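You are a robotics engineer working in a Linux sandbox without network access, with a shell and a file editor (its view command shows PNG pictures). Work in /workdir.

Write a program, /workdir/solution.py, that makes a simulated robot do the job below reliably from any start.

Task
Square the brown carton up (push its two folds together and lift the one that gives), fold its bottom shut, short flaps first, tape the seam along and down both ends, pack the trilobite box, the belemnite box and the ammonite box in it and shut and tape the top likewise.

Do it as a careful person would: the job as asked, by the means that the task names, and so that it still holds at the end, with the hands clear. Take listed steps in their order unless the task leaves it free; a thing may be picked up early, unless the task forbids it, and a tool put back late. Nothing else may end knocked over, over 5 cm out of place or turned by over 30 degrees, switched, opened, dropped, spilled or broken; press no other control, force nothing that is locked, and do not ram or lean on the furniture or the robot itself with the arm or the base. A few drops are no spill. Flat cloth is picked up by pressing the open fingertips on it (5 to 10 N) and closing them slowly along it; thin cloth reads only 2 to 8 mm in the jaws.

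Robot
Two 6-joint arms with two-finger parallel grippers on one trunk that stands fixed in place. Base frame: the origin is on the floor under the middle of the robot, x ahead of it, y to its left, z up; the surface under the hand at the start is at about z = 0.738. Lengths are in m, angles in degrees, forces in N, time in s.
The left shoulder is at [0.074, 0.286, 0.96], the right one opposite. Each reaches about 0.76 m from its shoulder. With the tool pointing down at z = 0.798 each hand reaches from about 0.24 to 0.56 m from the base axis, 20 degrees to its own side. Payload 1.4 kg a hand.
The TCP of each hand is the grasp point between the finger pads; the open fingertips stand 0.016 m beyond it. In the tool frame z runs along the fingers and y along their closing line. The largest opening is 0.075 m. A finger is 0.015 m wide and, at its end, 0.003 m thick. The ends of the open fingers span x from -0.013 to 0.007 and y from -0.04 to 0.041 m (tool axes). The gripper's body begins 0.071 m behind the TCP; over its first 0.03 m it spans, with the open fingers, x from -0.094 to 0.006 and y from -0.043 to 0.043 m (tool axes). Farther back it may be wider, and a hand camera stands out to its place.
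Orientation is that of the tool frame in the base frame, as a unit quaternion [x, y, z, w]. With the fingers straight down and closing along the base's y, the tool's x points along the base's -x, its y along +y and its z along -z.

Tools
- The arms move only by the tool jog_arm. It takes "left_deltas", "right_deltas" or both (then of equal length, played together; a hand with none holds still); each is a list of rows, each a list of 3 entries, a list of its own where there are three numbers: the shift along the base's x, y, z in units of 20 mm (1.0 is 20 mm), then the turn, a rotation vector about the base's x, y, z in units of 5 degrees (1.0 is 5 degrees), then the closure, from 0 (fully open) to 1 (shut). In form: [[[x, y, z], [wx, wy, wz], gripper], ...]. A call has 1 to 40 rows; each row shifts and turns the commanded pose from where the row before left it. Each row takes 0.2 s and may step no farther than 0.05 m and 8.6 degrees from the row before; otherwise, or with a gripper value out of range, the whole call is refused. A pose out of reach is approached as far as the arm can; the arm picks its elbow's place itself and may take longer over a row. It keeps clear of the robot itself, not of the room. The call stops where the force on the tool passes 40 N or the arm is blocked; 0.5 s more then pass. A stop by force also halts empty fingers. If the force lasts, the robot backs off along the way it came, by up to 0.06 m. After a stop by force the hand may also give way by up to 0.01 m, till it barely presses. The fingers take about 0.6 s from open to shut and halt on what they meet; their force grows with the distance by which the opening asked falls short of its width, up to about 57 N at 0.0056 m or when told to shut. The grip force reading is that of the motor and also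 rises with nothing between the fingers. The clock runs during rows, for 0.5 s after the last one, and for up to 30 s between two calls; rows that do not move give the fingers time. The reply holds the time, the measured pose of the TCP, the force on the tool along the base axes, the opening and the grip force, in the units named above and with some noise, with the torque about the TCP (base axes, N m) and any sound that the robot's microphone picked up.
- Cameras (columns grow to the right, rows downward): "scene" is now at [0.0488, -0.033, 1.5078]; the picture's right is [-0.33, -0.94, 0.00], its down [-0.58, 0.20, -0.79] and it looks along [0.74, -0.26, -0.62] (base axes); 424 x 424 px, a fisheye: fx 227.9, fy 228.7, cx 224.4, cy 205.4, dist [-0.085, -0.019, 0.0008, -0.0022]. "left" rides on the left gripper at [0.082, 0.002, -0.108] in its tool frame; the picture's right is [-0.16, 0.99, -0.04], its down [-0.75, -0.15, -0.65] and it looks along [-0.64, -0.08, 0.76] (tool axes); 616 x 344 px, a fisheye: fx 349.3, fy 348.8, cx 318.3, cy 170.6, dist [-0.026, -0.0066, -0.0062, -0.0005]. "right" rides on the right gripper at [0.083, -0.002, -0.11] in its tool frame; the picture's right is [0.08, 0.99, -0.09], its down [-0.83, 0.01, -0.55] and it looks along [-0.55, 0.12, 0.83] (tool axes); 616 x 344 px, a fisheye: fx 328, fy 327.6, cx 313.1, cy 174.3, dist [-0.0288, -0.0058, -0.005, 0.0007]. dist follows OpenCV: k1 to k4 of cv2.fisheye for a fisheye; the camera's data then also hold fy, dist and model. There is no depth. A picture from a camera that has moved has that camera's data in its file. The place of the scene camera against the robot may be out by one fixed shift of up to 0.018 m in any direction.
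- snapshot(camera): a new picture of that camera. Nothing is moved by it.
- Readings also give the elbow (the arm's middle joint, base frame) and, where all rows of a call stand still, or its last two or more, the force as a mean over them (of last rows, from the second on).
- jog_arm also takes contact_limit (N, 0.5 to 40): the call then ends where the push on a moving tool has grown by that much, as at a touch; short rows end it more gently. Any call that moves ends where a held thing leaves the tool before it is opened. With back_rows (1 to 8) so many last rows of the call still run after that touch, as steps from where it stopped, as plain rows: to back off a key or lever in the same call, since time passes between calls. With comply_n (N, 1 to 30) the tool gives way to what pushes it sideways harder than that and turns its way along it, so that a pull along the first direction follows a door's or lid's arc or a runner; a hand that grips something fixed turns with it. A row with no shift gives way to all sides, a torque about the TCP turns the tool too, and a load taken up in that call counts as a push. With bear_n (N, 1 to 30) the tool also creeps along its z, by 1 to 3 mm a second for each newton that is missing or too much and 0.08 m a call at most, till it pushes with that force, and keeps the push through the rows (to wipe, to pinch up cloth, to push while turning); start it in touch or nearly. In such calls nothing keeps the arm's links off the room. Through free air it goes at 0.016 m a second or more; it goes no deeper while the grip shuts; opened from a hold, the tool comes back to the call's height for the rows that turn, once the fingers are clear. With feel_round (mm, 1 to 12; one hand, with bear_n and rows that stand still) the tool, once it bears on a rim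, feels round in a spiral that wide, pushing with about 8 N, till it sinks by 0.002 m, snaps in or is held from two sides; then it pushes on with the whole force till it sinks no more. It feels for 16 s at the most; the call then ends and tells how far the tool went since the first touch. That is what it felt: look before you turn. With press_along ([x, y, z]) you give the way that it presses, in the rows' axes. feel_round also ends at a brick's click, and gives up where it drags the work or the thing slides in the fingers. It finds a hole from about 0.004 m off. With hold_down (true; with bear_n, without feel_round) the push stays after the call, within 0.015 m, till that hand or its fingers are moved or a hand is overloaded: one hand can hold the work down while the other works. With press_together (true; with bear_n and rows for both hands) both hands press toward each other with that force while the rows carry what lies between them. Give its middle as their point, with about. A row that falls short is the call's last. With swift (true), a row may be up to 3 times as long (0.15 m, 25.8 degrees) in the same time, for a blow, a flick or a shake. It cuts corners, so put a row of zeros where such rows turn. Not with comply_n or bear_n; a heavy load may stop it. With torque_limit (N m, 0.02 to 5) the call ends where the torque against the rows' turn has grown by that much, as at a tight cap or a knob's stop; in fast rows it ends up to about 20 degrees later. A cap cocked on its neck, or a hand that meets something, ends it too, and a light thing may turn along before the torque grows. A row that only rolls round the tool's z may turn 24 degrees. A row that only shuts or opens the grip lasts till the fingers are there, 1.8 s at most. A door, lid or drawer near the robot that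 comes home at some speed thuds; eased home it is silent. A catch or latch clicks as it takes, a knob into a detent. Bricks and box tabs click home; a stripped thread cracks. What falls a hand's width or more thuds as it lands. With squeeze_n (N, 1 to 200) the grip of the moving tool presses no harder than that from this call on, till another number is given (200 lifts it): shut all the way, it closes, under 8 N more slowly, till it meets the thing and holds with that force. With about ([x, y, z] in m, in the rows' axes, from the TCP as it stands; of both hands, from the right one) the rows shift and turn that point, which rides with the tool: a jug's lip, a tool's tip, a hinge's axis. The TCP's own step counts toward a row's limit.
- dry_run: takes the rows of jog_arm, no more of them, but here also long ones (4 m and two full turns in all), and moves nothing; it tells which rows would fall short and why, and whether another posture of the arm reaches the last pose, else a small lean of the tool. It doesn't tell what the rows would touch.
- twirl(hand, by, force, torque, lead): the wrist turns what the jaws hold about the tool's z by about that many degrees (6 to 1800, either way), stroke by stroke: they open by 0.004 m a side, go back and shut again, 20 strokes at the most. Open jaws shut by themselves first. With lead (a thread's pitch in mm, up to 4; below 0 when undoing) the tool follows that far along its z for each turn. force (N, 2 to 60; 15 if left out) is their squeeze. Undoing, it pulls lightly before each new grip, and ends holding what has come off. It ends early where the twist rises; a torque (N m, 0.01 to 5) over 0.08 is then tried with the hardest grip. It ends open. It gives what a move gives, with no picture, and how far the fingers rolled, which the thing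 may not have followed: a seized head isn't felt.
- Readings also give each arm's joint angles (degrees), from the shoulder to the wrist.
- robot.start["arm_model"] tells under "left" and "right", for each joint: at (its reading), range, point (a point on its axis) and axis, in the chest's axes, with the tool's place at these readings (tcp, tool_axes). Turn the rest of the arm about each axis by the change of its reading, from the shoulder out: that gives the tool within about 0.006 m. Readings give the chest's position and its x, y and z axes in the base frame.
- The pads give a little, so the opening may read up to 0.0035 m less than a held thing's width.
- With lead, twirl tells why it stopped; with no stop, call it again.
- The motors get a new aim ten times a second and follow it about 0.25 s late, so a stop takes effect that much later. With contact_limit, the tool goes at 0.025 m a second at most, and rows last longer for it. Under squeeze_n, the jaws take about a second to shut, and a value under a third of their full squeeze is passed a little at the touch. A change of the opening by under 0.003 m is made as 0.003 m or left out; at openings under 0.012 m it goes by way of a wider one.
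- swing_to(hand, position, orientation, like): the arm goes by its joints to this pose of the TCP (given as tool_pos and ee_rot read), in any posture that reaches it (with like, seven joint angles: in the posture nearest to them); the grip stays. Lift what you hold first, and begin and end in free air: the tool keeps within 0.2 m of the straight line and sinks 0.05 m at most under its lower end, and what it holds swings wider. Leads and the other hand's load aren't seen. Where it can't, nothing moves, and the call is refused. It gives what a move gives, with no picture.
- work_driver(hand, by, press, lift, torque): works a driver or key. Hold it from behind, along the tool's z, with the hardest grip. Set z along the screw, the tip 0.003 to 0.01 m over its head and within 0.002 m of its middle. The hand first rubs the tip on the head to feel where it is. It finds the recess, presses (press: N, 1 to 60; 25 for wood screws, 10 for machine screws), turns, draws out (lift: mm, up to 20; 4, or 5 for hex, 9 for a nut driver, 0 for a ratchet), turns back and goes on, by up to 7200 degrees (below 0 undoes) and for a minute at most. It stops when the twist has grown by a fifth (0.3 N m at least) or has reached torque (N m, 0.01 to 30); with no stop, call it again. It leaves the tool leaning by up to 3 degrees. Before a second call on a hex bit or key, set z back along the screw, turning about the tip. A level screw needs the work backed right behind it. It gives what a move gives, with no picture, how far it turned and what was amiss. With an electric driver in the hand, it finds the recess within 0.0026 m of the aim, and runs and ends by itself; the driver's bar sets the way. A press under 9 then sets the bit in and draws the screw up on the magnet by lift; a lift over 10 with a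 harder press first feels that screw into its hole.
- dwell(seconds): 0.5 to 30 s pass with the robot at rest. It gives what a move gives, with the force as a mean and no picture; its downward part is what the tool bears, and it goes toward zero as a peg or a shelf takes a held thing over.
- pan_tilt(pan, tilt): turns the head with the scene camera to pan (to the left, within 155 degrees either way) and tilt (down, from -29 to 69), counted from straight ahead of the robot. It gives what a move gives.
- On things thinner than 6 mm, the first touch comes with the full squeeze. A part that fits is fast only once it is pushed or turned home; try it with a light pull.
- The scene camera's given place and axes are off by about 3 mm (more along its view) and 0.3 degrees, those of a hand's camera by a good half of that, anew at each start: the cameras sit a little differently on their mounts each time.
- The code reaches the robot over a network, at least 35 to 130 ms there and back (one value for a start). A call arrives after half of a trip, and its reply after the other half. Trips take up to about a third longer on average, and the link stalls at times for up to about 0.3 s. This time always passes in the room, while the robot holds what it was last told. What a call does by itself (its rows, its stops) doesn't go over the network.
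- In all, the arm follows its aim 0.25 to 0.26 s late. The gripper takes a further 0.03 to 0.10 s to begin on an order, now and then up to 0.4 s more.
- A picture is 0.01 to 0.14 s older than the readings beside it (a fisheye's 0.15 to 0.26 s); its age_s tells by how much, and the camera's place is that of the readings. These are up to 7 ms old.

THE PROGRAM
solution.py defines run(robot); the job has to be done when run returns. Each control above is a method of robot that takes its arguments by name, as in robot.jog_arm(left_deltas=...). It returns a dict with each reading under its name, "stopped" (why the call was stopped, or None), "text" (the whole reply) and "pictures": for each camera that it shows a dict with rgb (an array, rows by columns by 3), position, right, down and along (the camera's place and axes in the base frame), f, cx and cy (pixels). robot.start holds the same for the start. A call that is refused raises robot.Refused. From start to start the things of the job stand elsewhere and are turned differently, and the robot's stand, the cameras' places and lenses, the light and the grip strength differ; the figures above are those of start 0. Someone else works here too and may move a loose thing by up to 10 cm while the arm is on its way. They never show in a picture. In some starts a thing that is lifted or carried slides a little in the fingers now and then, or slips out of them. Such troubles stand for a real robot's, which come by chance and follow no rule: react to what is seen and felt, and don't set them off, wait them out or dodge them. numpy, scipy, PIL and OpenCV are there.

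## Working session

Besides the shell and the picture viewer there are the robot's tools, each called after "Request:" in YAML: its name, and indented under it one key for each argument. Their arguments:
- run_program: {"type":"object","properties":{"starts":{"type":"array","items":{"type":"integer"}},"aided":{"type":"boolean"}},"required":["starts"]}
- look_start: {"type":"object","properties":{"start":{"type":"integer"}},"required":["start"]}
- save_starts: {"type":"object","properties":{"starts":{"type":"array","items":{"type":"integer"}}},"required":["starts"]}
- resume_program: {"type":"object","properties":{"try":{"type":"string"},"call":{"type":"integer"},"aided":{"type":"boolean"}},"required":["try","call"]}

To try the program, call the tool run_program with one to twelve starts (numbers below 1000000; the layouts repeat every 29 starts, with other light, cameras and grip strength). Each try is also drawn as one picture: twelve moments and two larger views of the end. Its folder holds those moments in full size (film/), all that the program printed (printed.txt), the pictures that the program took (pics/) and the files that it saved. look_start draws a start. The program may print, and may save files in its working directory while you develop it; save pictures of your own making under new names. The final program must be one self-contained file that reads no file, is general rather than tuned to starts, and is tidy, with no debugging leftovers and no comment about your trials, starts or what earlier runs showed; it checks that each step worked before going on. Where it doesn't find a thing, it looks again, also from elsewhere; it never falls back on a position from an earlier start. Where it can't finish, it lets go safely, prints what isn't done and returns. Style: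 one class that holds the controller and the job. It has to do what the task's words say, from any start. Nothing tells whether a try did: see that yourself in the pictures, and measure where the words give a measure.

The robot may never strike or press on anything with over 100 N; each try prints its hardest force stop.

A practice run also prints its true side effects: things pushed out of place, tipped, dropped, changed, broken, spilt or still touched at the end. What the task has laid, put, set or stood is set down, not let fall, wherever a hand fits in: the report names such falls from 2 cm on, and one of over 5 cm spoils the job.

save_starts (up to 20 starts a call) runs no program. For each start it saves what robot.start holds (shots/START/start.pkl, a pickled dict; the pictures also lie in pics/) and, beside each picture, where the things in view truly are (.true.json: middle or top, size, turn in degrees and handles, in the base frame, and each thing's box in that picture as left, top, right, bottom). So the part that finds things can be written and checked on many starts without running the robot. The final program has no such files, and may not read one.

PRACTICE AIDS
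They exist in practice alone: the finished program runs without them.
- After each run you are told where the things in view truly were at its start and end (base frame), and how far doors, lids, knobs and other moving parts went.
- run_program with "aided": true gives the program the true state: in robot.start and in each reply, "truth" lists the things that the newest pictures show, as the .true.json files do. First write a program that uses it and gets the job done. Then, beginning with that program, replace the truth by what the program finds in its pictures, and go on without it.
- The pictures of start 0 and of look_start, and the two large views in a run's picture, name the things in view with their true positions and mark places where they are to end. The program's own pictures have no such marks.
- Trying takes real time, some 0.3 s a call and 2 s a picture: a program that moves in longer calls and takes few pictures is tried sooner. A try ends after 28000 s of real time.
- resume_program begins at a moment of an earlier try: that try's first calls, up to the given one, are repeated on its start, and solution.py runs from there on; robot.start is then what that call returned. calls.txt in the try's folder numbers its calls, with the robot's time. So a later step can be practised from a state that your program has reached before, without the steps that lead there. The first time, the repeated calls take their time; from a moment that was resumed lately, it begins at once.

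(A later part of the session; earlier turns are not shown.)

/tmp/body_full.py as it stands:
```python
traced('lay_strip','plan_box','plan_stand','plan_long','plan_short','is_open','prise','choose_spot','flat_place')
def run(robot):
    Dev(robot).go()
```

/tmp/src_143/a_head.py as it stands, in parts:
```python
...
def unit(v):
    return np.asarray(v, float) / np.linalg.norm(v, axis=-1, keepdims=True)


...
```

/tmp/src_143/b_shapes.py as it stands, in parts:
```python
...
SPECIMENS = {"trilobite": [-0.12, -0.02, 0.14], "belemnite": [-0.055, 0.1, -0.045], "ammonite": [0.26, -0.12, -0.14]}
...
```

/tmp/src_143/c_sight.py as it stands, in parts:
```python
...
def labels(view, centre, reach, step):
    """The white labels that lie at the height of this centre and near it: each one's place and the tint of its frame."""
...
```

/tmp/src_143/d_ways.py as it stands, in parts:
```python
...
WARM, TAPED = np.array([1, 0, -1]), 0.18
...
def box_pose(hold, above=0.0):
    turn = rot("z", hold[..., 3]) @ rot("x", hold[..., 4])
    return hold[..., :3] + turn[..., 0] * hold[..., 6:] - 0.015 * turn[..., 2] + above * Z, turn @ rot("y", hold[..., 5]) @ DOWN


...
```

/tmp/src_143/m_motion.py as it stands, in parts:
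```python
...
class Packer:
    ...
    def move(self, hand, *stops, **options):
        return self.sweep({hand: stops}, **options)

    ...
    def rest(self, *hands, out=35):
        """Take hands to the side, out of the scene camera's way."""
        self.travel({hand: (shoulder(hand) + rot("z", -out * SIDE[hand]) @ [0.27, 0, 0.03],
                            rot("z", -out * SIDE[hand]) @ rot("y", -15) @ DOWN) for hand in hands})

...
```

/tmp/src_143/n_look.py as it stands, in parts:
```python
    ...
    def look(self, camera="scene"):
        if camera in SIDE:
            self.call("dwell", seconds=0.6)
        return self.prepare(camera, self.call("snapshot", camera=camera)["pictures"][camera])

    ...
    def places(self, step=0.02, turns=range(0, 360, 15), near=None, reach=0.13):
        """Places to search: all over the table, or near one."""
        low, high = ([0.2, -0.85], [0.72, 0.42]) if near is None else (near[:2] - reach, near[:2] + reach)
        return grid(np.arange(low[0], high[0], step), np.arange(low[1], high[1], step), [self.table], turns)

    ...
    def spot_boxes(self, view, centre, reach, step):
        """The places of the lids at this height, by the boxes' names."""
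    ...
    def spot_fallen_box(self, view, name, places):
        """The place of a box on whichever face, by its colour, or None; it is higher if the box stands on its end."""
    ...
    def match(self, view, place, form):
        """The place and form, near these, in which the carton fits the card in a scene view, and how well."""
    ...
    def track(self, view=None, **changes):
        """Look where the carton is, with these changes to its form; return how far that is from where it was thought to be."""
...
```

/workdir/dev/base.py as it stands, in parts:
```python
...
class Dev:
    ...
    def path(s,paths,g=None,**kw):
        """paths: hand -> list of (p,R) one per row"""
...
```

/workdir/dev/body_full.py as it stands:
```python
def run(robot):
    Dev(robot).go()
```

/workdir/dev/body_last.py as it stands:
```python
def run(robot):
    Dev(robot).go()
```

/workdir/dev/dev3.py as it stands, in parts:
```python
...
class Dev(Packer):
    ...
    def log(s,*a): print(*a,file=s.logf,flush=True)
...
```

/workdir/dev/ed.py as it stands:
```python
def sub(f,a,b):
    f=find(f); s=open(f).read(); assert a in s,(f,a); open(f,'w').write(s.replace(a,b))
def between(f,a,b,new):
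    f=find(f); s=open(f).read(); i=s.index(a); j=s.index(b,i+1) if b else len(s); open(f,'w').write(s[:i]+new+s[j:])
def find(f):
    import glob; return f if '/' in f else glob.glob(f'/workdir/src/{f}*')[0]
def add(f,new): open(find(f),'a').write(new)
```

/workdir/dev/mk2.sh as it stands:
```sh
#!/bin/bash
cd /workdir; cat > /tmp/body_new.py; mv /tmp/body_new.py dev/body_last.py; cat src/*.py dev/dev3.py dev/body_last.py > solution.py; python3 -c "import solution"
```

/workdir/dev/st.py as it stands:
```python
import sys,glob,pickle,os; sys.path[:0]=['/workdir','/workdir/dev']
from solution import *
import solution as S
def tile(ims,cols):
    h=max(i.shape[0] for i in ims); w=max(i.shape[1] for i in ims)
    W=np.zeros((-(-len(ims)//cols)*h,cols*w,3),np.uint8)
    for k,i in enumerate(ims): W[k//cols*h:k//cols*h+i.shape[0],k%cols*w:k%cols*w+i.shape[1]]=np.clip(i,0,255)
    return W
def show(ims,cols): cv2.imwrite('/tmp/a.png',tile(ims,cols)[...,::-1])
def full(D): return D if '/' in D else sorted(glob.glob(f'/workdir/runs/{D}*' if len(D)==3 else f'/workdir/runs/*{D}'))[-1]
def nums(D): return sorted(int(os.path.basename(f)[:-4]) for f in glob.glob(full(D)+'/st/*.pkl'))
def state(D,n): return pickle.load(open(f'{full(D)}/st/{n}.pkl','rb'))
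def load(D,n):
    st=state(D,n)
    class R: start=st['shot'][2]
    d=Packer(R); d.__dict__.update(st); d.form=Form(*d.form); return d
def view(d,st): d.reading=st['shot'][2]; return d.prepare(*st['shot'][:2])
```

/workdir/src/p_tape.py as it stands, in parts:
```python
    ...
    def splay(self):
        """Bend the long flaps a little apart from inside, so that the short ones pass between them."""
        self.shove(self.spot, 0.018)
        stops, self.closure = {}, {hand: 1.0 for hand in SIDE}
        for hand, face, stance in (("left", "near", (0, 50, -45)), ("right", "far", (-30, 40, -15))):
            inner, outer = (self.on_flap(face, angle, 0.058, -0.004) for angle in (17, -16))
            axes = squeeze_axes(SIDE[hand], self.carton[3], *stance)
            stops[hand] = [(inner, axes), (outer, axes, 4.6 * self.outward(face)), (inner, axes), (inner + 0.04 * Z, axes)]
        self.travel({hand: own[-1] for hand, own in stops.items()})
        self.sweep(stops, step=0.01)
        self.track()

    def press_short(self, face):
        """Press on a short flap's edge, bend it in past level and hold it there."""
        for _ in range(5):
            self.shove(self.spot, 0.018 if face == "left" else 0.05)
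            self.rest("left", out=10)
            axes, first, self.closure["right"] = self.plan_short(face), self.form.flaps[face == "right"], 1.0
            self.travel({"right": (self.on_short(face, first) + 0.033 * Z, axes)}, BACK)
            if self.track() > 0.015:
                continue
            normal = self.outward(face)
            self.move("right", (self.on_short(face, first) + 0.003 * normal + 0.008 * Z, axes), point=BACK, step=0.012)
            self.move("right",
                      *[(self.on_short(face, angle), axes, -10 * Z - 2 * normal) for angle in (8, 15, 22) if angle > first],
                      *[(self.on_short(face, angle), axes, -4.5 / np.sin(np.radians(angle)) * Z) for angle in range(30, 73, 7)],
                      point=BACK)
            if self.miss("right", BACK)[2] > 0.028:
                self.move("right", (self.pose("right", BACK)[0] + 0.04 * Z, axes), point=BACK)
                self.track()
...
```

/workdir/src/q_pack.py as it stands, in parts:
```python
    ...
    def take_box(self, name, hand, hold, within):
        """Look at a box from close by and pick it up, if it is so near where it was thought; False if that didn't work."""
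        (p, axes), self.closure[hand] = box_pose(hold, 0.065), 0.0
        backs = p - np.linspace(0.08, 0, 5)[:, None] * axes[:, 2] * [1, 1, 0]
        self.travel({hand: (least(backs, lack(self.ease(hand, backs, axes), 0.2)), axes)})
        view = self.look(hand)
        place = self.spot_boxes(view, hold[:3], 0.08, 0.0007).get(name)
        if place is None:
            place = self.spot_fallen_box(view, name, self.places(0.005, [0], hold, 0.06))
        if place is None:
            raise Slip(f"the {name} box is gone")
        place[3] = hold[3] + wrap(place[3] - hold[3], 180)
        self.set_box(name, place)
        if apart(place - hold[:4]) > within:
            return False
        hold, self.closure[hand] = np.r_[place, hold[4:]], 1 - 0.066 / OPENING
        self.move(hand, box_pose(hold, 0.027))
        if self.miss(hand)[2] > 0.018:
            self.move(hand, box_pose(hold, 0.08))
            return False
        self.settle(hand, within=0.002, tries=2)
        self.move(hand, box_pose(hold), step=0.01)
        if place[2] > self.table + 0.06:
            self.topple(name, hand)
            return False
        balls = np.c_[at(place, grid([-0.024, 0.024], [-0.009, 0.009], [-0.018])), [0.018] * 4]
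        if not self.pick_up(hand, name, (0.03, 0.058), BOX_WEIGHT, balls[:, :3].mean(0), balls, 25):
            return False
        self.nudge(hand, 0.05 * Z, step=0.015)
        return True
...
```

```bash
cd /workdir; dev/lr 143_start500089 320 350 | head -50; grep -n "def track" -A32 src/n_look.py
```

```text
320 t610 travel<put_down l [421,23,791] e[-3,1,-2] w45 
321 t611 put_down l [422,22,756] e[-2,-1,2] w45 
322 t612 let_go<put_down l [421,22,754] e[-4,0,0] w45 
323 t613 jaws<let_go l [420,24,753] e[-5,1,-1] w66 
324 t614 put_down l [428,18,847] e[3,-5,4] w66 
! plan_box (0.65 right [440,20,769,350,0,-5,0] None) 1.9s
325 t620 travel<rest l [280,457,993] e[-1,2,3] w66 
326 t625 travel<take_box r [413,24,815] e[-5,0,-4] w75 
 note fallen [0.409,0.028,0.813,52] 0.968
 seen [448,-200] 26 moved 0 q0.17 
! plan_box (0.63 right [409,28,813,412,0,-5,0] None) 1.9s
330 t630 travel<rest l [278,455,993] e[-3,0,3] w66 
331 t633 travel<take_box r [391,10,857] e[-5,0,-6] w75 
 note fallen [0.361,0.043,0.769,-12] 0.995
 seen [462,-146] 127 moved 155 q0.56 
! plan_box (0.65 right [361,43,769,348,0,-5,0] None) 1.8s
335 t639 travel<rest l [278,455,993] e[-3,0,3] w66 
336 t642 travel<take_box r [336,46,812] e[-2,-2,-7] w75 
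339 t645 take_box r [351,37,779] e[-2,-3,-2] w66 
341 t647 take_box r [352,40,754] e[-1,0,0] w66 
342 t648 jaws<pick_up r [352,41,753] e[-1,0,-1] w45 NEAR {'r:belemnite': -44}
343 t650 take_box r [352,39,802] e[-1,-1,-2] w45 
345 t660 travel<stow r [447,-183,952] e[-3,2,-1] w45 
 seen [446,-201] 26 moved 156 q0.89 
347 t667 travel<stow r [411,-181,953] e[0,1,0] w45 
 seen [447,-201] 26 moved 1 q0.90 
349 t668 stow r [410,-180,943] e[-1,2,-1] w45 
350 t670 stow r [388,-157,807] e[-4,3,-2] w45 
296:    def track(self, view=None, **changes):
297-        """Look where the carton is, with these changes to its form; return how far that is from where it was thought to be."""
298-        before, view = self.carton, view or self.look()
299-        self.set_carton(before, **changes)
300-        place, form, quality = self.match(view, before, self.form)
301-        for turn in (-30, 30, -60, 60) if apart(place - before) > 0.025 and quality < 0.88 else ():
302-            other = self.match(view, np.r_[place[:3], before[3] + turn], self.form)
303-            if other[2] > quality + 0.06:
304-                place, form, quality = other
305-        if quality > 0.45:
306-            self.set_carton(place, skew=form.skew)
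307-        return apart(self.carton - before)
308-
309-    def tint_at(self, view, depths, heights):
310-        points = at(self.carton, grid(depths, np.linspace(-0.07, 0.07, 9), heights))
311-        return np.median(sample(view["tint"], project(view, points)), 0)
312-
313-    def is_open(self, view):
314-        """Whether one looks into the standing carton: deep inside it is darker than its far flap, its near wall and flat card."""
315-        top = [self.form.rim + FLAP]
316-        outside = self.tint_at(view, (0.03, 0.04, 0.05), top) + self.tint_at(view, [-SHORT / 2], (0.04, 0.08, 0.12)) + self.light
317-        return (self.tint_at(view, (-0.05, -0.04, -0.03), top) - outside / 3)[1] < -0.17
318-
319-    def shows_bottom(self, view):
320-        """Whether tape runs across the near end of the lying carton."""
321-        middle, *sides = (self.tint_at(view, [-TUBE], (z - 0.005, z + 0.005)) @ WARM for z in (0.07, 0.025, 0.115))
322-        return middle > max(sides) + TAPED
323-
324-    def stripe(self, view, line):
325-        """How much warmer the carton's colour is than on either side, at those points of a line that are in view."""
326-        pixels = project(view, at(self.carton, line + grid([-0.006, 0.006, -0.048, -0.04, 0.04, 0.048], [0], [0])[:, None]))
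327-        middle, *sides = (sample(cv2.blur(view["tint"], (3, 3)), pixels) @ WARM).reshape(3, 2, -1).mean(1)
328-        seen = sample(view["clear"], pixels).reshape(3, 2, -1).min(1) > 0.5
```

View /tmp/a.png

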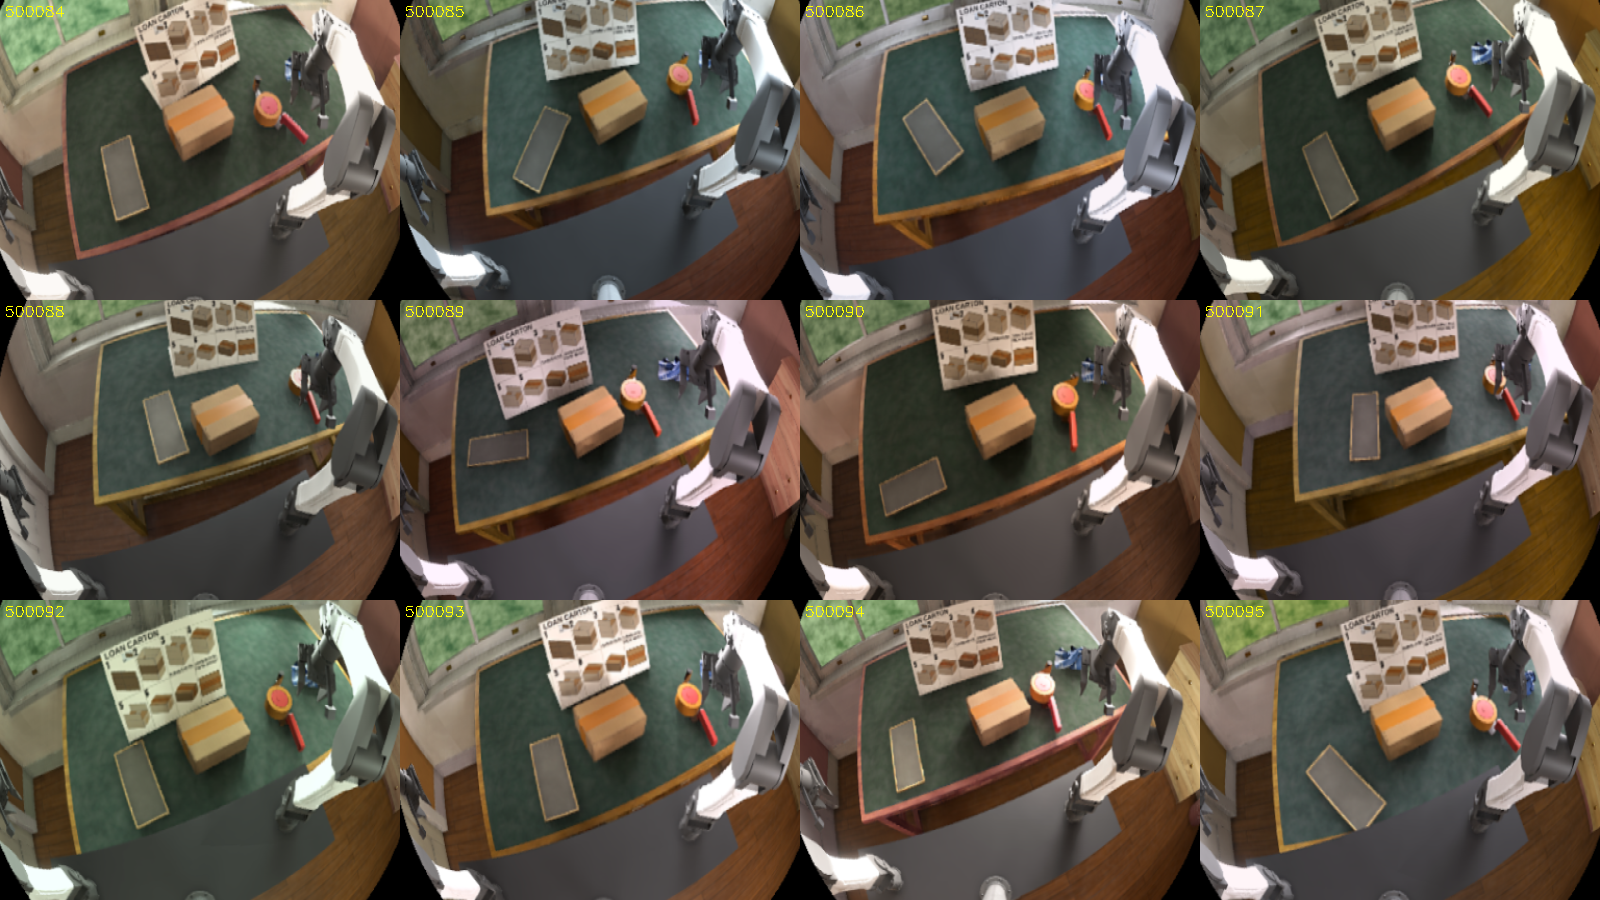

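```bash
cd /workdir; cat > /tmp/e7.py <<'EOF'
from ed import *
sub('q','''                    self.track()
                    continue
''','''                    continue
''')
sub('q','''            self.move(hand, box_pose(hold, 0.08))
''','''            self.move(hand, box_pose(hold, 0.08))
            self.rest(hand)
            self.track()
''')
EOF
dev/py /tmp/e7.py; grep -n "TAPED" src/*.py | head -3; grep -n "note \[" runs/143_start500094/log.txt | cut -c1-230; dev/lr 143_start500092 78 92 | cut -c1-150 | head -40
```

```text
src/d_ways.py:6:WARM, TAPED = np.array([1, 0, -1]), 0.18
src/n_look.py:322:        return middle > max(sides) + TAPED
src/p_tape.py:506:        self.note(max(stripes, key=lambda stripe: (stripe > TAPED).sum()))
206:  note [0.883,0.741,-0.052,0.083,0.186,0.184,0.192,0.193,0.191,0.709,0.693,0.702,0.713,0.716,0.705,0.691,0.689,0.701,0.708,0.696,0.69,0.695,0.687,0.684,0.686,0.684,0.682,0.675,0.664,0.665,0.665,0.661]
281:  note [0.802,0.637,-0.09,-0.058,0.161,0.193,0.197,0.193,0.195,0.699,0.703,0.702,0.695,0.707,0.699,0.7,0.706,0.702,0.706,0.696,0.695,0.717,0.711,0.703,0.709,0.691,0.698,0.697,0.702,0.677,0.66,0.651]
324:  note [0.829,0.766,0.222,-0.131,0.102,0.169,0.174,0.176,0.174,0.693,0.678,0.668,0.674,0.677,0.684,0.676,0.672,0.683,0.671,0.688,0.677,0.686,0.684,0.694,0.678,0.687,0.68,0.689,0.677,0.675,0.676,0.681]
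393:  note [-0.019,-0.02,-0.015,-0.012,-0.04,0.007,0.212,-0.068,-0.224,-0.021,-0.015,-0.01,-0.01,-0.009,-0.01,-0.012,-0.008,-0.009,-0.012,-0.009,-0.004,-0.011,-0.014,-0.015,-0.012,-0.016,-0.019,-0.011,-0.011,-0.018,-0.021,-0.018]
670:  note [0.808,0.567,0.172,0.081,0.149,0.184,0.19,0.195,0.192,0.676,0.681,0.686,0.696,0.679,0.669,0.678,0.67,0.664,0.662,0.668,0.669,0.663,0.649,0.648,0.654,0.662,0.665,0.659,0.657,0.65,0.658,0.659]
710:  note [0.79,0.3,-0.106,0.113,0.193,0.213,0.208,0.227,0.228,0.686,0.694,0.689,0.688,0.691,0.677,0.67,0.672,0.674,0.677,0.671,0.663,0.674,0.664,0.662,0.666,0.658,0.655,0.661,0.657,0.653,0.659,0.665]
783:  note [0.78,0.605,0.256,0.115,0.185,0.214,0.222,0.214,0.212,0.68,0.671,0.662,0.673,0.664,0.665,0.659,0.662,0.66,0.66,0.663,0.655,0.668,0.675,0.669,0.675,0.664,0.654,0.654,0.653,0.659,0.657,0.651]
79 t161 travel<rest r [281,-453,992] e[-1,2,2] 
80 t168 travel<stand_up l [256,-99,874] e[-4,1,-7] w42 
 seen [353,-217] -33 moved 1 q0.98 
82 t170 stand_up<<genexpr> l [304,-108,885] e[3,0,1] w42 
83 t173 jaws<stand_up l [304,-112,891] e[3,-4,7] w12 
84 t175 stand_up<<genexpr> l [290,-163,966] e[-6,-1,-4] w3 
85 t182 stand_up<<genexpr> l [430,-133,954] e[2,4,1] w3 
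86 t182 jaws<stand_up l [430,-134,953] e[2,3,0] w30 
87 t184 stand_up<<genexpr> l [435,-152,996] e[4,0,-3] w30 
88 t189 travel<rest l [280,454,991] e[-1,0,1] w30 
 seen [374,-201] 10 moved 11 q0.95 
! is_open True 
== 4 folding the bottom call 90
91 t191 travel<rest l [325,345,989] e[-1,-2,-1] w30 
! plan_short z[0.21,-0.52,-0.83]x[0.16,-0.81,0.56] 
92 t196 travel<press_short r [395,-327,992] e[-2,2,-3] 
 seen [375,-201] 10 moved 1 q0.94 
```

```bash
cd /workdir; grep -B2 "note \[" runs/143_start500094/log.txt | grep -E "#" | head -8; grep -B2 "note \[" runs/143_start500093/log.txt | cut -c1-120 | head -4; cat dev/pic.py
```

```text
  # 173 right 
  # 235 right 
  # 274 right 
  # 329 right 
  # 562 right 
  # 597 right 
  # 656 right 
169 t343 travel<is_taped r [515,-368,988] e[0,1,-2] w75 q[-11,31,59,80,72,-110] 
  # 171 right 
  note [0.776,0.817,0.897,0.97,0.966,0.954,0.946,0.952,0.941,0.894,0.886,0.886,0.877,0.873,0.88,0.872,0.885,0.89,0.888,0
--
"""pic.py RUN n n .. : saved pictures"""
from st import *
I=[]
for a in sys.argv[1:]:
    if '_' in a: D=glob.glob(f'/workdir/runs/{a}*')[0]; continue
    f=glob.glob(f'{D}/v{[n for n in nums(D) if n>=int(a)][0]:03d}_*.png')[0]; im=cv2.imread(f)[...,::-1]; print(f[-14:],end=' ')
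    I.append(cv2.resize(im[60:360,50:410],None,fx=1.3,fy=1.3,interpolation=cv2.INTER_CUBIC) if 'scene' in f else cv2.resize(im,None,fx=.76,fy=.76))
show(I,min(len(I),3))
```

```bash
cd /workdir; dev/py -c "
from st import *
fs=['runs/143_start500094/v173_right.png','runs/143_start500094/v274_right.png','runs/143_start500094/v656_right.png','runs/143_start500093/v171_right.png']
show([cv2.imread(f)[...,::-1] for f in fs],2)"
```

```text
(no output)
```

View /tmp/a.png

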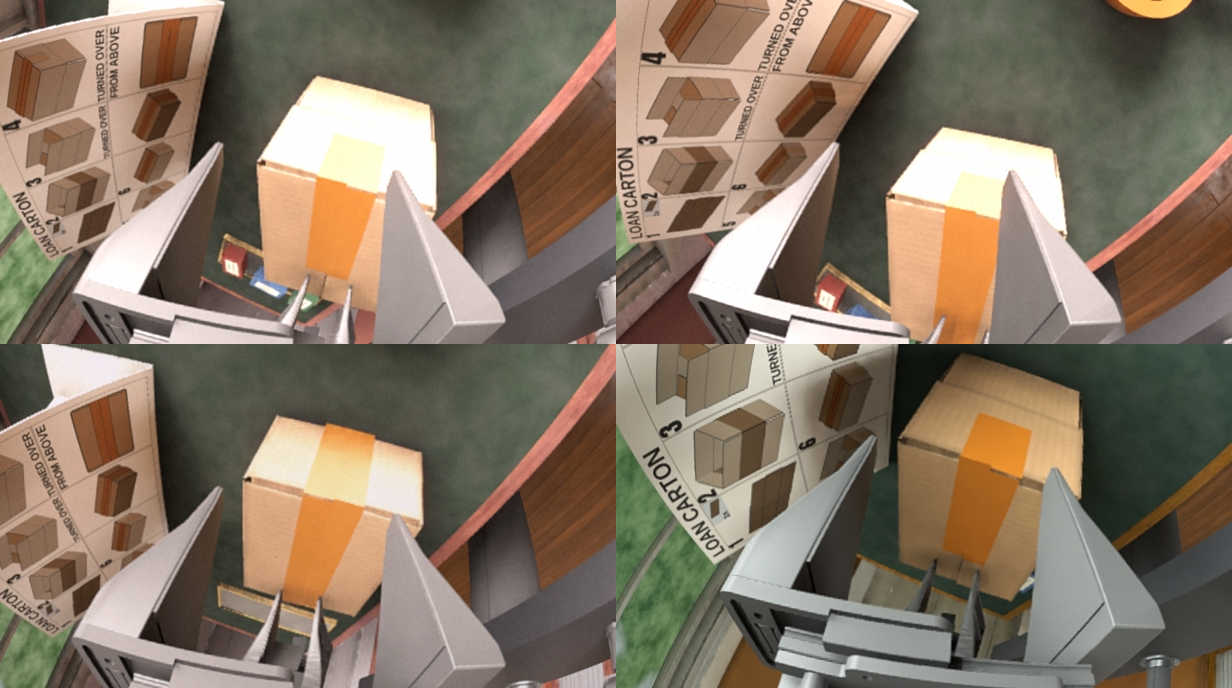

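```bash
cd /workdir; cat > /tmp/c4.py <<'EOF'
import glob,numpy as np
rows=[]
for D in sorted(glob.glob('runs/*_start*')):
    if int(D[5:8])<90: continue
    try: L=open(D+'/log.txt').read().splitlines()
    except OSError: continue
    for i,l in enumerate(L):
        if l.startswith('  note [') and 'is_taped' in ' '.join(L[max(i-3,0):i]):
            v=np.array(eval(l[7:]))
            if len(v)>22: rows.append((np.sort(v)[2],D[5:],L[i-1].strip(),np.median(v[2:9]).round(2),np.median(v[9:]).round(2),(v<.1).sum()))
rows.sort(); print(len(rows))
for r in rows:
    if r[0]<.2: print(*r)
EOF
python3 /tmp/c4.py
```

```text
184
-0.071 131_start500053 # 581 right -0.03 -0.01 32
-0.071 133_start500067 # 383 right -0.06 -0.02 31
-0.059 143_start500086 # 253 right -0.02 -0.03 32
-0.051 138_start500082 # 270 right -0.04 -0.02 31
-0.05 138_start500078 # 247 right -0.04 -0.03 32
-0.05 143_start500088 # 276 right 0.01 -0.01 30
-0.049 133_start500060 # 245 right -0.01 -0.02 31
-0.043 138_start500075 # 252 right -0.03 -0.02 30
-0.043 138_start500077 # 253 right -0.03 -0.01 31
-0.043 143_start500093 # 248 right -0.02 -0.03 32
-0.04 143_start500094 # 329 right -0.02 -0.01 31
-0.039 143_start500085 # 242 right -0.02 -0.02 30
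-0.036 133_start500070 # 304 right -0.03 -0.0 24
-0.035 133_start500065 # 254 right -0.02 -0.02 30
-0.035 138_start500080 # 259 right -0.0 -0.0 30
-0.035 143_start500087 # 266 right -0.01 -0.03 32
-0.034 138_start500072 # 270 right -0.0 -0.02 31
-0.033 133_start500062 # 256 right -0.03 -0.02 32
-0.032 133_start500064 # 247 right -0.02 -0.02 32
-0.031 143_start500095 # 247 right -0.02 -0.02 32
-0.03 133_start500063 # 374 right -0.0 -0.02 31
-0.03 138_start500073 # 245 right -0.02 -0.02 31
-0.028 133_start500069 # 270 right -0.0 -0.02 32
-0.027 143_start500089 # 247 right -0.01 -0.02 32
-0.025 138_start500074 # 255 right -0.02 -0.02 32
-0.024 138_start500076 # 289 right -0.0 -0.02 32
-0.024 143_start500091 # 271 right -0.02 -0.02 32
-0.023 143_start500092 # 249 right -0.02 -0.02 31
-0.022 133_start500061 # 255 right 0.01 -0.01 32
-0.022 133_start500071 # 248 right 0.01 -0.01 31
-0.021 133_start500066 # 249 right -0.0 -0.01 32
-0.021 138_start500079 # 260 right 0.0 -0.02 30
-0.018 133_start500067 # 171 right 0.48 -0.01 18
-0.012 133_start500068 # 247 right 0.0 -0.01 32
0.161 143_start500094 # 235 right 0.19 0.7 2
0.169 143_start500094 # 274 right 0.17 0.68 1
0.172 143_start500094 # 562 right 0.18 0.66 1
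0.184 143_start500094 # 173 right 0.19 0.69 2
0.193 143_start500094 # 597 right 0.21 0.67 1
```

```bash
cd /workdir; dev/py -c "
from ed import *
sub('p','any((stripe < TAPED).sum() < 3','any((stripe < TAPED / 2).sum() < 3')"; dev/lr 143_start500086 314 356 | grep -v "travel<rest" | cut -c1-140 | head -44; echo; dev/lr 143_start500088 289 428 | grep -E "^!|note|pick_up|NEAR|==" | cut -c1-140
```

```text
 seen [447,-232] 10 moved 0 q0.92 
! is_open True 
! plan_box (0.605 left [469,28,786,5,0,-29,0] [380,-30,778,300,0,-29,0]) 2.4s
318 t621 travel<take_box l [410,22,835] e[-4,-2,-1] w75 
 note fallen [0.472,0.027,0.786,7.5] -0.0429
 seen [447,-232] 10 moved 0 q0.92 
323 t632 travel<look_inside r [449,-265,946] e[-5,1,-1] w75 
 note inside 0.00101
326 t635 travel<look_inside r [453,-279,946] e[-3,2,-1] w75 
 note inside 0.00169
329 t638 travel<look_inside r [445,-241,947] e[-4,1,0] w75 
 note inside 0.00101
 seen [447,-232] 10 moved 0 q0.92 
! plan_box (0.605 left [469,28,786,5,0,-29,0] [380,-30,778,300,0,-29,0]) 2.4s
335 t652 travel<take_box l [411,23,839] e[-4,-1,2] w75 
 note fallen [0.396,0.006,0.83,118] 0.982
 seen [447,-232] 10 moved 0 q0.92 
! plan_box (0.65 right [396,6,830,118,0,-5,0] None) 1.8s
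340 t666 travel<take_box r [401,-11,881] e[-5,3,0] w75 
 note fallen [0.467,0.029,0.786,185.5] 0.971
 seen [453,-232] 13 moved 7 q0.55 
! plan_box (0.234 right [467,29,786,366,0,-5,0] None) 1.8s
345 t675 travel<take_box r [442,25,839] e[-2,-2,2] w75 
348 t677 take_box r [459,25,798] e[1,0,0] w66 
349 t678 take_box r [455,23,769] e[-3,-2,-3] w66 
352 t682 jaws<pick_up r [453,23,768] e[-5,-3,-3] w50 NEAR {'r:belemnite': -44}
353 t683 take_box r [457,21,811] e[-1,-4,-11] w50 
354 t687 travel<stow r [417,-208,963] e[-5,-2,0] w50 
 seen [448,-233] 11 moved 6 q0.91 
356 t688 stow r [415,-207,950] e[-4,-2,-3] w50 

! is_open True 
! plan_box (0.583 left [539,-25,789,16,0,-41,0] [420,60,781,10,0,-41,0]) 2.0s
298 t583 jaws<pick_up l [537,-28,775] e[1,-1,0] w48 NEAR {'l:trilobite': -57}
! plan_box (0.638 right [420,60,781,10,0,-5,0] None) 1.9s
 note fallen [0.421,0.062,0.781,10] -0.149
 note inside 0
 note inside 0
 note inside 0
! plan_box (0.627 right [422,61,781,10,0,-5,0] None) 1.9s
331 t641 jaws<pick_up r [399,56,760] e[-6,-4,-7] w48 NEAR {'r:trilobite': -44}
 note inside 0.075
== 10 packing the belemnite box call 349
! is_open True 
! plan_box (0.32 left [639,-47,789,-70,12,-53,0] [420,70,781,0,0,-53,0]) 1.9s
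360 t686 jaws<pick_up l [621,-27,776] e[0,-1,1] w50 NEAR {'l:belemnite': -61}
363 t693 put_down l [410,67,778] e[6,-3,11] w48 NEAR {'l:table': -4}
! plan_box (0.543 right [420,70,781,0,0,-5,0] None) 1.8s
 note fallen [0.425,0.057,0.781,93] 0.284
 note inside 0
 note inside 0
 note inside 0
! plan_box (0.515 left [440,70,781,1,0,-29,0] [420,70,781,0,0,-29,0]) 1.9s
393 t743 jaws<pick_up l [426,66,765] e[1,1,-1] w48 NEAR {'l:belemnite': -52}
! plan_box (0.543 right [420,70,781,0,0,-5,0] None) 1.9s
410 t770 jaws<pick_up r [399,70,761] e[-3,-4,-5] w48 NEAR {'r:belemnite': -44}
 note inside 0.0771
== 11 packing the ammonite box call 428
```

```bash
cd /workdir; grep -B1 "note fallen" runs/143_start50008[689]/log.txt | grep "#"; grep -c "note fallen" runs/13[38]_*/log.txt | grep -v ":0"; grep -n "def spot_boxes" -A62 src/n_look.py; grep -n "SPECIMENS\|^SHADED" src/b_shapes.py src/c_sight.py src/d_ways.py
```

```text
runs/143_start500086/log.txt-  # 320 left 
runs/143_start500086/log.txt-  # 337 left 
runs/143_start500086/log.txt-  # 342 right 
runs/143_start500088/log.txt-  # 308 right 
runs/143_start500088/log.txt-  # 370 right 
runs/143_start500089/log.txt-  # 328 right 
runs/143_start500089/log.txt-  # 333 right 
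runs/133_start500069/log.txt:2
151:    def spot_boxes(self, view, centre, reach, step):
152-        """The places of the lids at this height, by the boxes' names."""
153-        found, best = {}, {name: 0.45 * np.linalg.norm(colour) for name, colour in SPECIMENS.items()}
154-        for place, tint in labels(view, centre, reach, step):
155-            likeness = {name: tint @ unit(colour) for name, colour in SPECIMENS.items()}
156-            name = max(likeness, key=likeness.get)
157-            if likeness[name] > max(best[name], 0.7 * np.linalg.norm(tint)):
158-                found[name], best[name] = place, likeness[name]
159-        return found
160-
161-    def spot_fallen_box(self, view, name, places):
162-        """The place of a box on whichever face, by its colour, or None; it is higher if the box stands on its end."""
163-        colour = paint(view["tint"], name)
164-        size = int(0.035 * view["focus"][0] / np.linalg.norm(places.mean(0)[:3] - view["position"]))
165-        colour = cv2.morphologyEx(cv2.morphologyEx(colour, cv2.MORPH_OPEN, np.ones((3, 3))),
166-                                  cv2.MORPH_CLOSE, np.ones((size | 1,) * 2))
167-        places = places[self.room(places, np.array([0.02 * Z]), name, "board")[0] > 0.005]
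168-        start = search(view, [(colour, ring(0.025 * Z, 0.02)), (colour, ring(0.025 * Z, 0.008))], places)[0]
169-        start[2] += BOARD_HEIGHT * (box_distance(start[:3] + 0.005 * Z, self.obstacles["board"][0]) < 0)
170-        weights, guesses = (2 * colour - 1) * view["clear"], []
171-        for half, turn in product(BOX_RESTS, (0, 60, 120)):
172-            shape, top = [(half * Z, np.eye(3), half)], 2 * half[2] if half[2] > half[0] else BOX_HEIGHT
173-            place = fit(view, weights, lambda p: placed(p, shape), start + [0, 0, 0, turn], [0.008, 0.008, 0, 16])[0]
174-            guesses.append((weights[silhouette(view, placed(place, shape)) > 0], place + [0, 0, top, 0]))
175-        covered, place = max(guesses, key=lambda guess: guess[0].sum())
176-        self.note("fallen", place, covered.mean())
177-        return place if covered.sum() > 0.3 * covered.size else None
178-
179-    def vantages(self, hand, target, count):
180-        """Poses, as unlike as may be, from which a hand's camera overlooks a target."""
181-        for steep, near in ((0.72, 0.32), (0.64, 0.35), (0.56, 0.38), (0.48, 0.44), (0.4, 0.55)):
182-            stances = np.vstack([STANCES[STANCES @ GAZE @ Z < -steep]] * 2)
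183-            poses = target - stances @ CAMERA - stances @ GAZE * np.repeat([near, near + 0.09], len(stances) // 2)[:, None]
184-            q = inverse(hand, poses, stances)
185-            able = np.nonzero((joint_margin(q) > 10) & (np.abs(q[:, [0, 5]]).max(1) < 65))[0]
186-            if len(able) > 40:
187-                break
188-        ease = self.ease(hand, poses[able] - 0.03 * Z, stances[able], TCP, (), opening=OPENING, other=self.aim[MATE[hand]])
189-        able = able[ease > ease.max() - 0.1]
190-        unlike = np.linalg.norm((q[able, None] - q[able]) * [1, 1, 1, 1, 1, 0.3], axis=-1)
191-        picks = [unlike.sum(1).argmax()]
192-        while len(picks) < count:
193-            picks.append(unlike[picks].min(0).argmax())
194-        return [(poses[i], stances[i]) for i in sorted(able[picks], key=lambda i: q[i, 4])]
195-
196-    def calibrate(self, views, place):
197-        """Find the errors of both arms and of the scene camera from their views of the flat carton; False if too few show it."""
198-        spreads = np.r_[0.02, 0.02, 0.01, 3, [0.008] * 3, ([0.8, 0.7, 0.7, 4, 1.2, 2] + [0.002] * 3 + [0.0013] * 3) * 2]
199-
200-        def misfit(guess):
201-            values, misfits = guess * spreads, [guess]
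202-            self.carton, self.sight = place + values[:4], values[4:7]
203-            for hand, own in zip(SIDE, values[7:].reshape(2, 12)):
204-                home = shoulder(hand) + 0.25 * X
205-                self.offset[hand], self.shift[hand], self.bracket[hand] = own[:6], TCP, own[9:]
206-                self.shift[hand] = own[6:9] + home - self.true_pose(hand, inverse(hand, home, DOWN))[0]
207-            for view, position, axes, firmness in fixes:
208-                self.set_camera(view)
209-                off = at(self.carton - [0, 0, 0, place[3]], position - place[:3]) - view["position"]
210-                misfits.append(firmness @ np.r_[off * 1000, turn_of(rot("z", values[3]) @ axes @ view["axes"].T)])
211-            return np.concatenate(misfits)
212-
213-        guess = np.zeros(len(spreads))
src/b_shapes.py:32:SPECIMENS = {"trilobite": [-0.12, -0.02, 0.14], "belemnite": [-0.055, 0.1, -0.045], "ammonite": [0.26, -0.12, -0.14]}
src/b_shapes.py:36:SHADED = {"trilobite": [-0.7, -1.4, 2.1], "belemnite": [-3.5, 5.7, -2.2], "ammonite": [3, -4.6, 1.6]}
```

```bash
cd /workdir; grep -n "^def labels" -A36 src/c_sight.py; grep -n "^def paint" -A8 src/c_sight.py; dev/py -c "
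from st import *
fs=['86/v320_left','86/v337_left','86/v342_right','88/v308_right','88/v370_right','89/v328_right']
show([cv2.imread('runs/143_start5000'+f+'.png')[...,::-1] for f in fs],2)"
```

```text
178:def labels(view, centre, reach, step):
179-    """The white labels that lie at the height of this centre and near it: each one's place and the tint of its frame."""
180-    span = np.arange(-reach, reach, step)
181-    pixels = project(view, centre + grid(span, span, [0])).reshape(len(span), -1, 2)
182-    light = sample(view["rgb"].min(-1), pixels)
183-    closing = np.ones((int(0.007 / step) | 1,) * 2)
184-    white = cv2.morphologyEx(light, cv2.MORPH_CLOSE, closing)
185-    white = cv2.morphologyEx(white, cv2.MORPH_OPEN, cv2.getStructuringElement(cv2.MORPH_ELLIPSE, (int(0.012 / step) | 1,) * 2))
186-    white = (white > 0.76 * spread(white, int(0.024 / step) | 1)) & (white > 90)
187-    found = []
188-    for contour in cv2.findContours(white.astype(np.uint8), cv2.RETR_LIST, cv2.CHAIN_APPROX_NONE)[0]:
189-        m = cv2.moments(contour)
190-        if m["m00"] * step ** 2 < 0.0008:
191-            continue
192-        spreads, ways = np.linalg.eigh(np.array([[m["mu02"], m["mu11"]], [m["mu11"], m["mu20"]]]) / m["m00"])
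193-        width, length = (np.sqrt(12 * spreads) + 1) * step
194-        if 0.045 < length < 0.08 and 1.3 < length / width < 2.6 and m["m00"] > 0.9 * 12 * np.sqrt(spreads.prod()):
195-            middle = centre + np.array([m["m01"], m["m10"], 0]) / m["m00"] * step - [reach, reach, 0]
196-            place = np.r_[middle, wrap(heading(ways[:, 1]), 180)]
197-            lid, label = (np.median(sample(view["rgb"] + 8, project(view, at(place, border(length / 2 + d, width / 2 + d)))), 0)
198-                          for d in (0.006, -0.005))
199-            found.append((place, np.log(lid / label) - np.log(lid / label).mean()))
200-    return found
201-
202-
80:def paint(tint, name):
81-    """How much each pixel has the colour of a box, from 0 to 1."""
82-    mix, *limits = PAINTS[name]
83-    return ramp(cv2.GaussianBlur(tint @ mix, (0, 0), 1), *limits)
84-
85-
86-def search(view, probes, places):
87-    """The place at which the probes (an image and points of the thing, each) read most, and its score, 1 at best."""
88-    readings = [sample(np.dstack([(2 * image - 1) * view["clear"], view["clear"]]), project(view, at_all(places, points))).mean(1)
```

View /tmp/a.png

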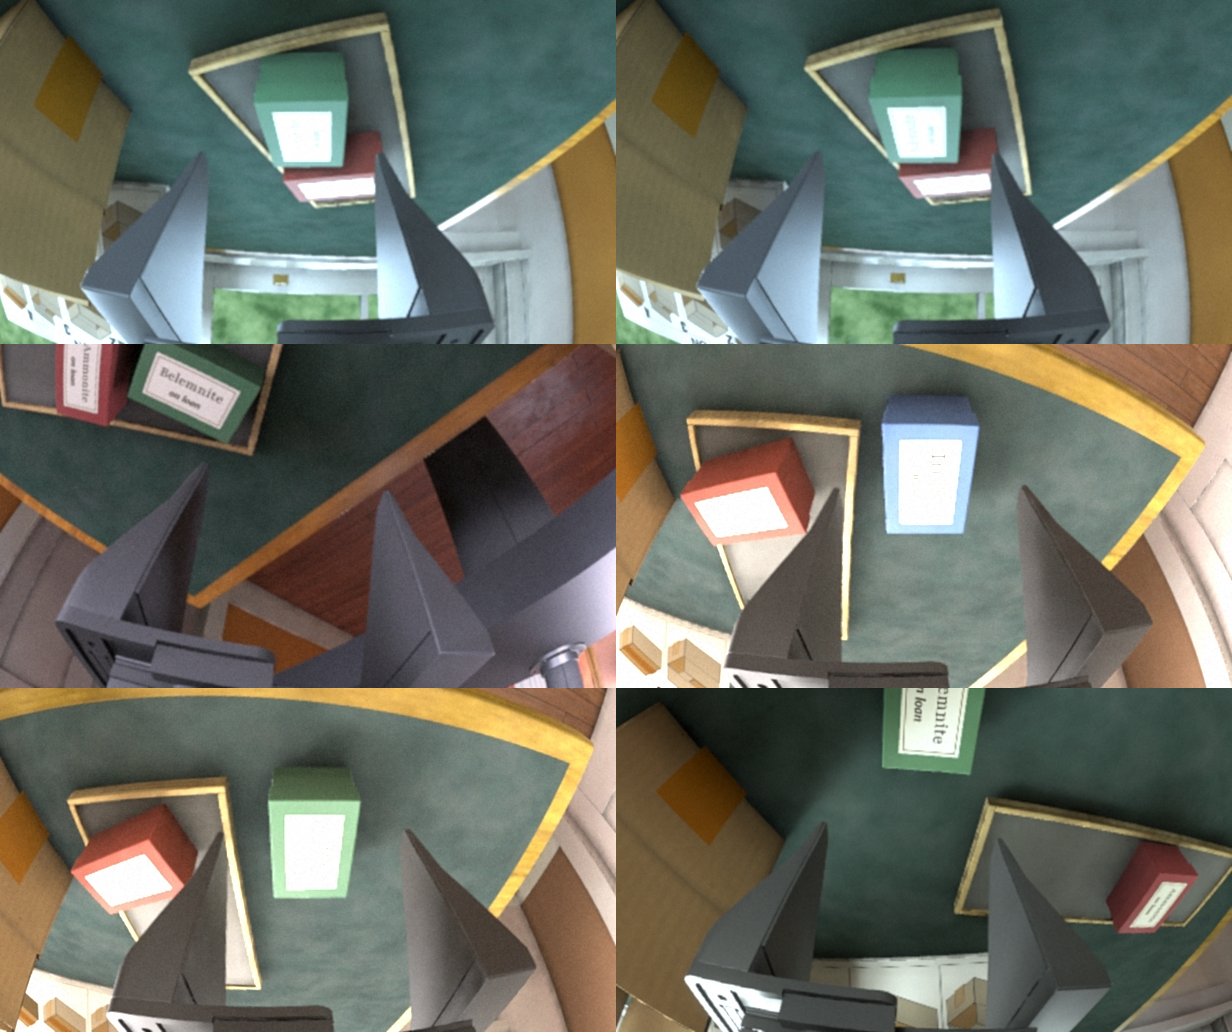

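```bash
cd /workdir; dev/mk2.sh < dev/body_full.py; cat > dev/closeups.py <<'EOF'
"""closeups: (run, call, name, hold) of every look in take_box"""
from st import *
import re
def cases(first=94):
    for D in sorted(glob.glob('/workdir/runs/*_start*')):
        if int(D[14:17])<first or not os.path.exists(D+'/log.txt') or not os.path.exists(D+'/st'): continue
        L=open(D+'/log.txt').read().splitlines(); name=None
        for i,l in enumerate(L):
            m=re.match(r'== \d+ packing the (\w+)',l)
            if m: name=m[1]
            m=re.match(r'  # (\d+) (left|right)',l)
            if m and name and 'travel<take_box' in L[i-1] and os.path.exists(f'{D}/st/{m[1]}.pkl'): yield D,int(m[1]),name
EOF
cat > /tmp/c5.py <<'EOF'
from closeups import *
from multiprocessing import Pool
np.set_printoptions(suppress=True,precision=3)
def one(c):
    D,n,name=c
    try: d=load(D,n); v=view(d,state(D,n))
    except Exception as e: return None
    c0=d.boxes[name]; F=labels(v,c0[:3],0.08,0.0007); ok=name in d.spot_boxes(v,c0[:3],0.08,0.0007)
    F=[f for f in F if np.linalg.norm((f[0]-c0)[:2])<.03]
    return D[14:],n,name,ok,(F[0][1] if F else None),(F[0][0] if F else None)
with Pool(8) as p: R=[r for r in p.map(one,list(cases())) if r]
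pickle.dump(R,open(sys.argv[1],'wb'))
print(len(R))
for r in R:
    if not r[3]: print(r[:5])
for name,col in SPECIMENS.items():
    T=np.array([r[4] for r in R if r[2]==name and r[4] is not None])
    print(name,len(T),'like',np.sort(T@unit(col)/np.linalg.norm(col))[[0,1,2,3,5,8,len(T)//2]],'cos',np.sort(unit(T)@unit(col))[[0,1,2,3,5,8]])
EOF
dev/py /tmp/c5.py /tmp/R0.pkl
```

```text
734
('103_start2054', 395, 'belemnite', False, None)
('107_start2914', 451, 'ammonite', False, None)
('111_start2922', 280, 'trilobite', False, None)
('111_start2928', 316, 'belemnite', False, None)
('111_start2928', 320, 'belemnite', False, None)
('123_start500026', 385, 'belemnite', False, None)
('123_start500032', 544, 'trilobite', False, None)
('123_start500032', 548, 'trilobite', False, None)
('123_start500032', 552, 'trilobite', False, None)
('123_start500032', 556, 'trilobite', False, None)
('123_start500032', 560, 'trilobite', False, None)
('123_start500032', 564, 'trilobite', False, None)
('123_start500032', 568, 'trilobite', False, None)
('123_start500032', 572, 'trilobite', False, None)
('123_start500032', 576, 'trilobite', False, None)
('123_start500032', 580, 'trilobite', False, None)
('123_start500032', 584, 'trilobite', False, None)
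('123_start500032', 588, 'trilobite', False, None)
('123_start500032', 601, 'trilobite', False, None)
('123_start500032', 605, 'trilobite', False, None)
('123_start500032', 609, 'trilobite', False, None)
('123_start500032', 613, 'trilobite', False, None)
('123_start500032', 617, 'trilobite', False, None)
('123_start500032', 621, 'trilobite', False, None)
('123_start500032', 625, 'trilobite', False, None)
('123_start500032', 629, 'trilobite', False, None)
('123_start500032', 633, 'trilobite', False, None)
('123_start500032', 637, 'trilobite', False, None)
('123_start500032', 641, 'trilobite', False, None)
('123_start500032', 645, 'trilobite', False, None)
('123_start500032', 649, 'trilobite', False, None)
('123_start500032', 653, 'trilobite', False, None)
('123_start500032', 666, 'trilobite', False, None)
('123_start500032', 670, 'trilobite', False, None)
('123_start500032', 674, 'trilobite', False, None)
('123_start500032', 678, 'trilobite', False, None)
('123_start500032', 682, 'trilobite', False, None)
('123_start500032', 686, 'trilobite', False, None)
('123_start500032', 690, 'trilobite', False, None)
('123_start500032', 694, 'trilobite', False, None)
('123_start500032', 698, 'trilobite', False, None)
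('123_start500032', 702, 'trilobite', False, None)
('123_start500032', 706, 'trilobite', False, None)
('123_start500032', 710, 'trilobite', False, None)
('123_start500032', 714, 'trilobite', False, None)
('123_start500032', 718, 'trilobite', False, None)
('123_start500033', 311, 'belemnite', False, None)
('123_start500033', 319, 'belemnite', False, None)
('124_start500032', 544, 'trilobite', False, None)
('124_start500032', 548, 'trilobite', False, None)
('124_start500032', 558, 'trilobite', False, None)
('130_start500051', 377, 'belemnite', False, None)
('130_start500051', 385, 'belemnite', False, None)
('130_start500059', 411, 'belemnite', False, array([ 0.038,  0.029, -0.067], dtype=float32))
('130_start500059', 428, 'belemnite', False, array([ 0.036,  0.028, -0.064], dtype=float32))
('133_start500069', 318, 'trilobite', False, None)
('133_start500069', 322, 'trilobite', False, None)
('143_start500086', 320, 'belemnite', False, array([-0.21,  0.12,  0.09], dtype=float32))
('143_start500086', 337, 'belemnite', False, array([-0.215,  0.128,  0.086], dtype=float32))
('143_start500086', 342, 'belemnite', False, None)
('143_start500088', 308, 'trilobite', False, array([-0.023,  0.005,  0.019], dtype=float32))
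('143_start500088', 370, 'belemnite', False, array([-0.044,  0.04 ,  0.004], dtype=float32))
('143_start500089', 328, 'belemnite', False, None)
('143_start500089', 333, 'belemnite', False, None)
trilobite 223 like [0.153 0.823 0.875 0.963 1.093 1.203 2.129] cos [0.948 0.951 0.957 0.966 0.967 0.978]
belemnite 225 like [0.246 0.251 0.415 0.623 0.836 1.005 1.607] cos [0.376 0.386 0.617 0.639 0.756 0.867]
ammonite 219 like [0.788 0.909 0.922 0.937 0.954 1.009 1.51 ] cos [0.959 0.961 0.962 0.963 0.964 0.969]
```

```bash
cd /workdir; cat > /tmp/e8.py <<'EOF'
from ed import *
sub('q','''        view = self.look(hand)
        place = self.spot_boxes(view, hold[:3], 0.08, 0.0007).get(name)
        if place is None:
            place = self.spot_fallen_box(view, name, self.places(0.005, [0], hold, 0.06))
''','''        place = self.spot_box(self.look(hand), name)
''')
sub('n','''    def vantages(self''','''    def spot_box(self, view, name):
        """A box's place from close by, or None. Where it was last seen its label will do, since glare may bleach its colour."""
        before = self.boxes[name]
        for place, _ in labels(view, before[:3], 0.08, 0.0007):
            if np.linalg.norm((place - before)[:2]) < 0.025:
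                return place
        found = self.spot_boxes(view, before[:3], 0.08, 0.0007)
        return found[name] if name in found else self.spot_fallen_box(view, name, self.places(0.005, [0], before, 0.06))

    def vantages(self''')
EOF
dev/py /tmp/e8.py; dev/mk2.sh < dev/body_full.py; cat > /tmp/c6.py <<'EOF'
from st import *
np.set_printoptions(suppress=True,precision=3)
I=[]
for D,n,name in [('130_start500059',411,'belemnite'),('143_start500086',320,'belemnite'),('143_start500088',308,'trilobite'),('143_start500088',370,'belemnite'),('103_start2054',395,'belemnite'),('107_start2914',451,'ammonite'),('111_start2922',280,'trilobite'),('123_start500026',385,'belemnite'),('123_start500033',311,'belemnite'),('130_start500051',377,'belemnite'),('133_start500069',318,'trilobite'),('111_start2928',316,'belemnite')]:
    d=load(D,n); v=view(d,state(D,n)); p=d.spot_box(v,name); print(D,n,d.boxes[name],p)
    if D[:3]!='143': I.append(cv2.resize(v['rgb'].astype(np.uint8),None,fx=.7,fy=.7))
show(I,3)
EOF
dev/py /tmp/c6.py
```

```text
130_start500059 411 [  0.635  -0.047   0.787 -69.083] [  0.627  -0.049   0.787 -69.052]
143_start500086 320 [0.469 0.028 0.786 4.8  ] [0.476 0.027 0.786 6.151]
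143_start500088 308 [ 0.42   0.06   0.781 10.   ] [0.427 0.06  0.781 8.368]
143_start500088 370 [0.42  0.07  0.781 0.   ] [ 0.442  0.067  0.781 -3.906]
103_start2054 395 [  0.425   0.033   0.764 -36.   ] [  0.42    0.029   0.764 -36.   ]
107_start2914 451 [ 0.37  -0.02   0.769 20.   ] None
111_start2922 280 [0.589 0.001 0.793 5.917] None
123_start500026 385 [0.41  0.    0.776 0.   ] None
123_start500033 311 [ 0.59  -0.067  0.783 76.465] [ 0.579 -0.103  0.783 75.5  ]
130_start500051 377 [  0.387   0.055   0.767 442.079] [  0.373   0.126   0.811 148.   ]
133_start500069 318 [ 0.478 -0.039  0.783  0.15 ] [ 0.436  0.016  0.783 25.   ]
111_start2928 316 [0.414 0.063 0.777 0.977] [  0.364  -0.022   0.777 122.   ]
```

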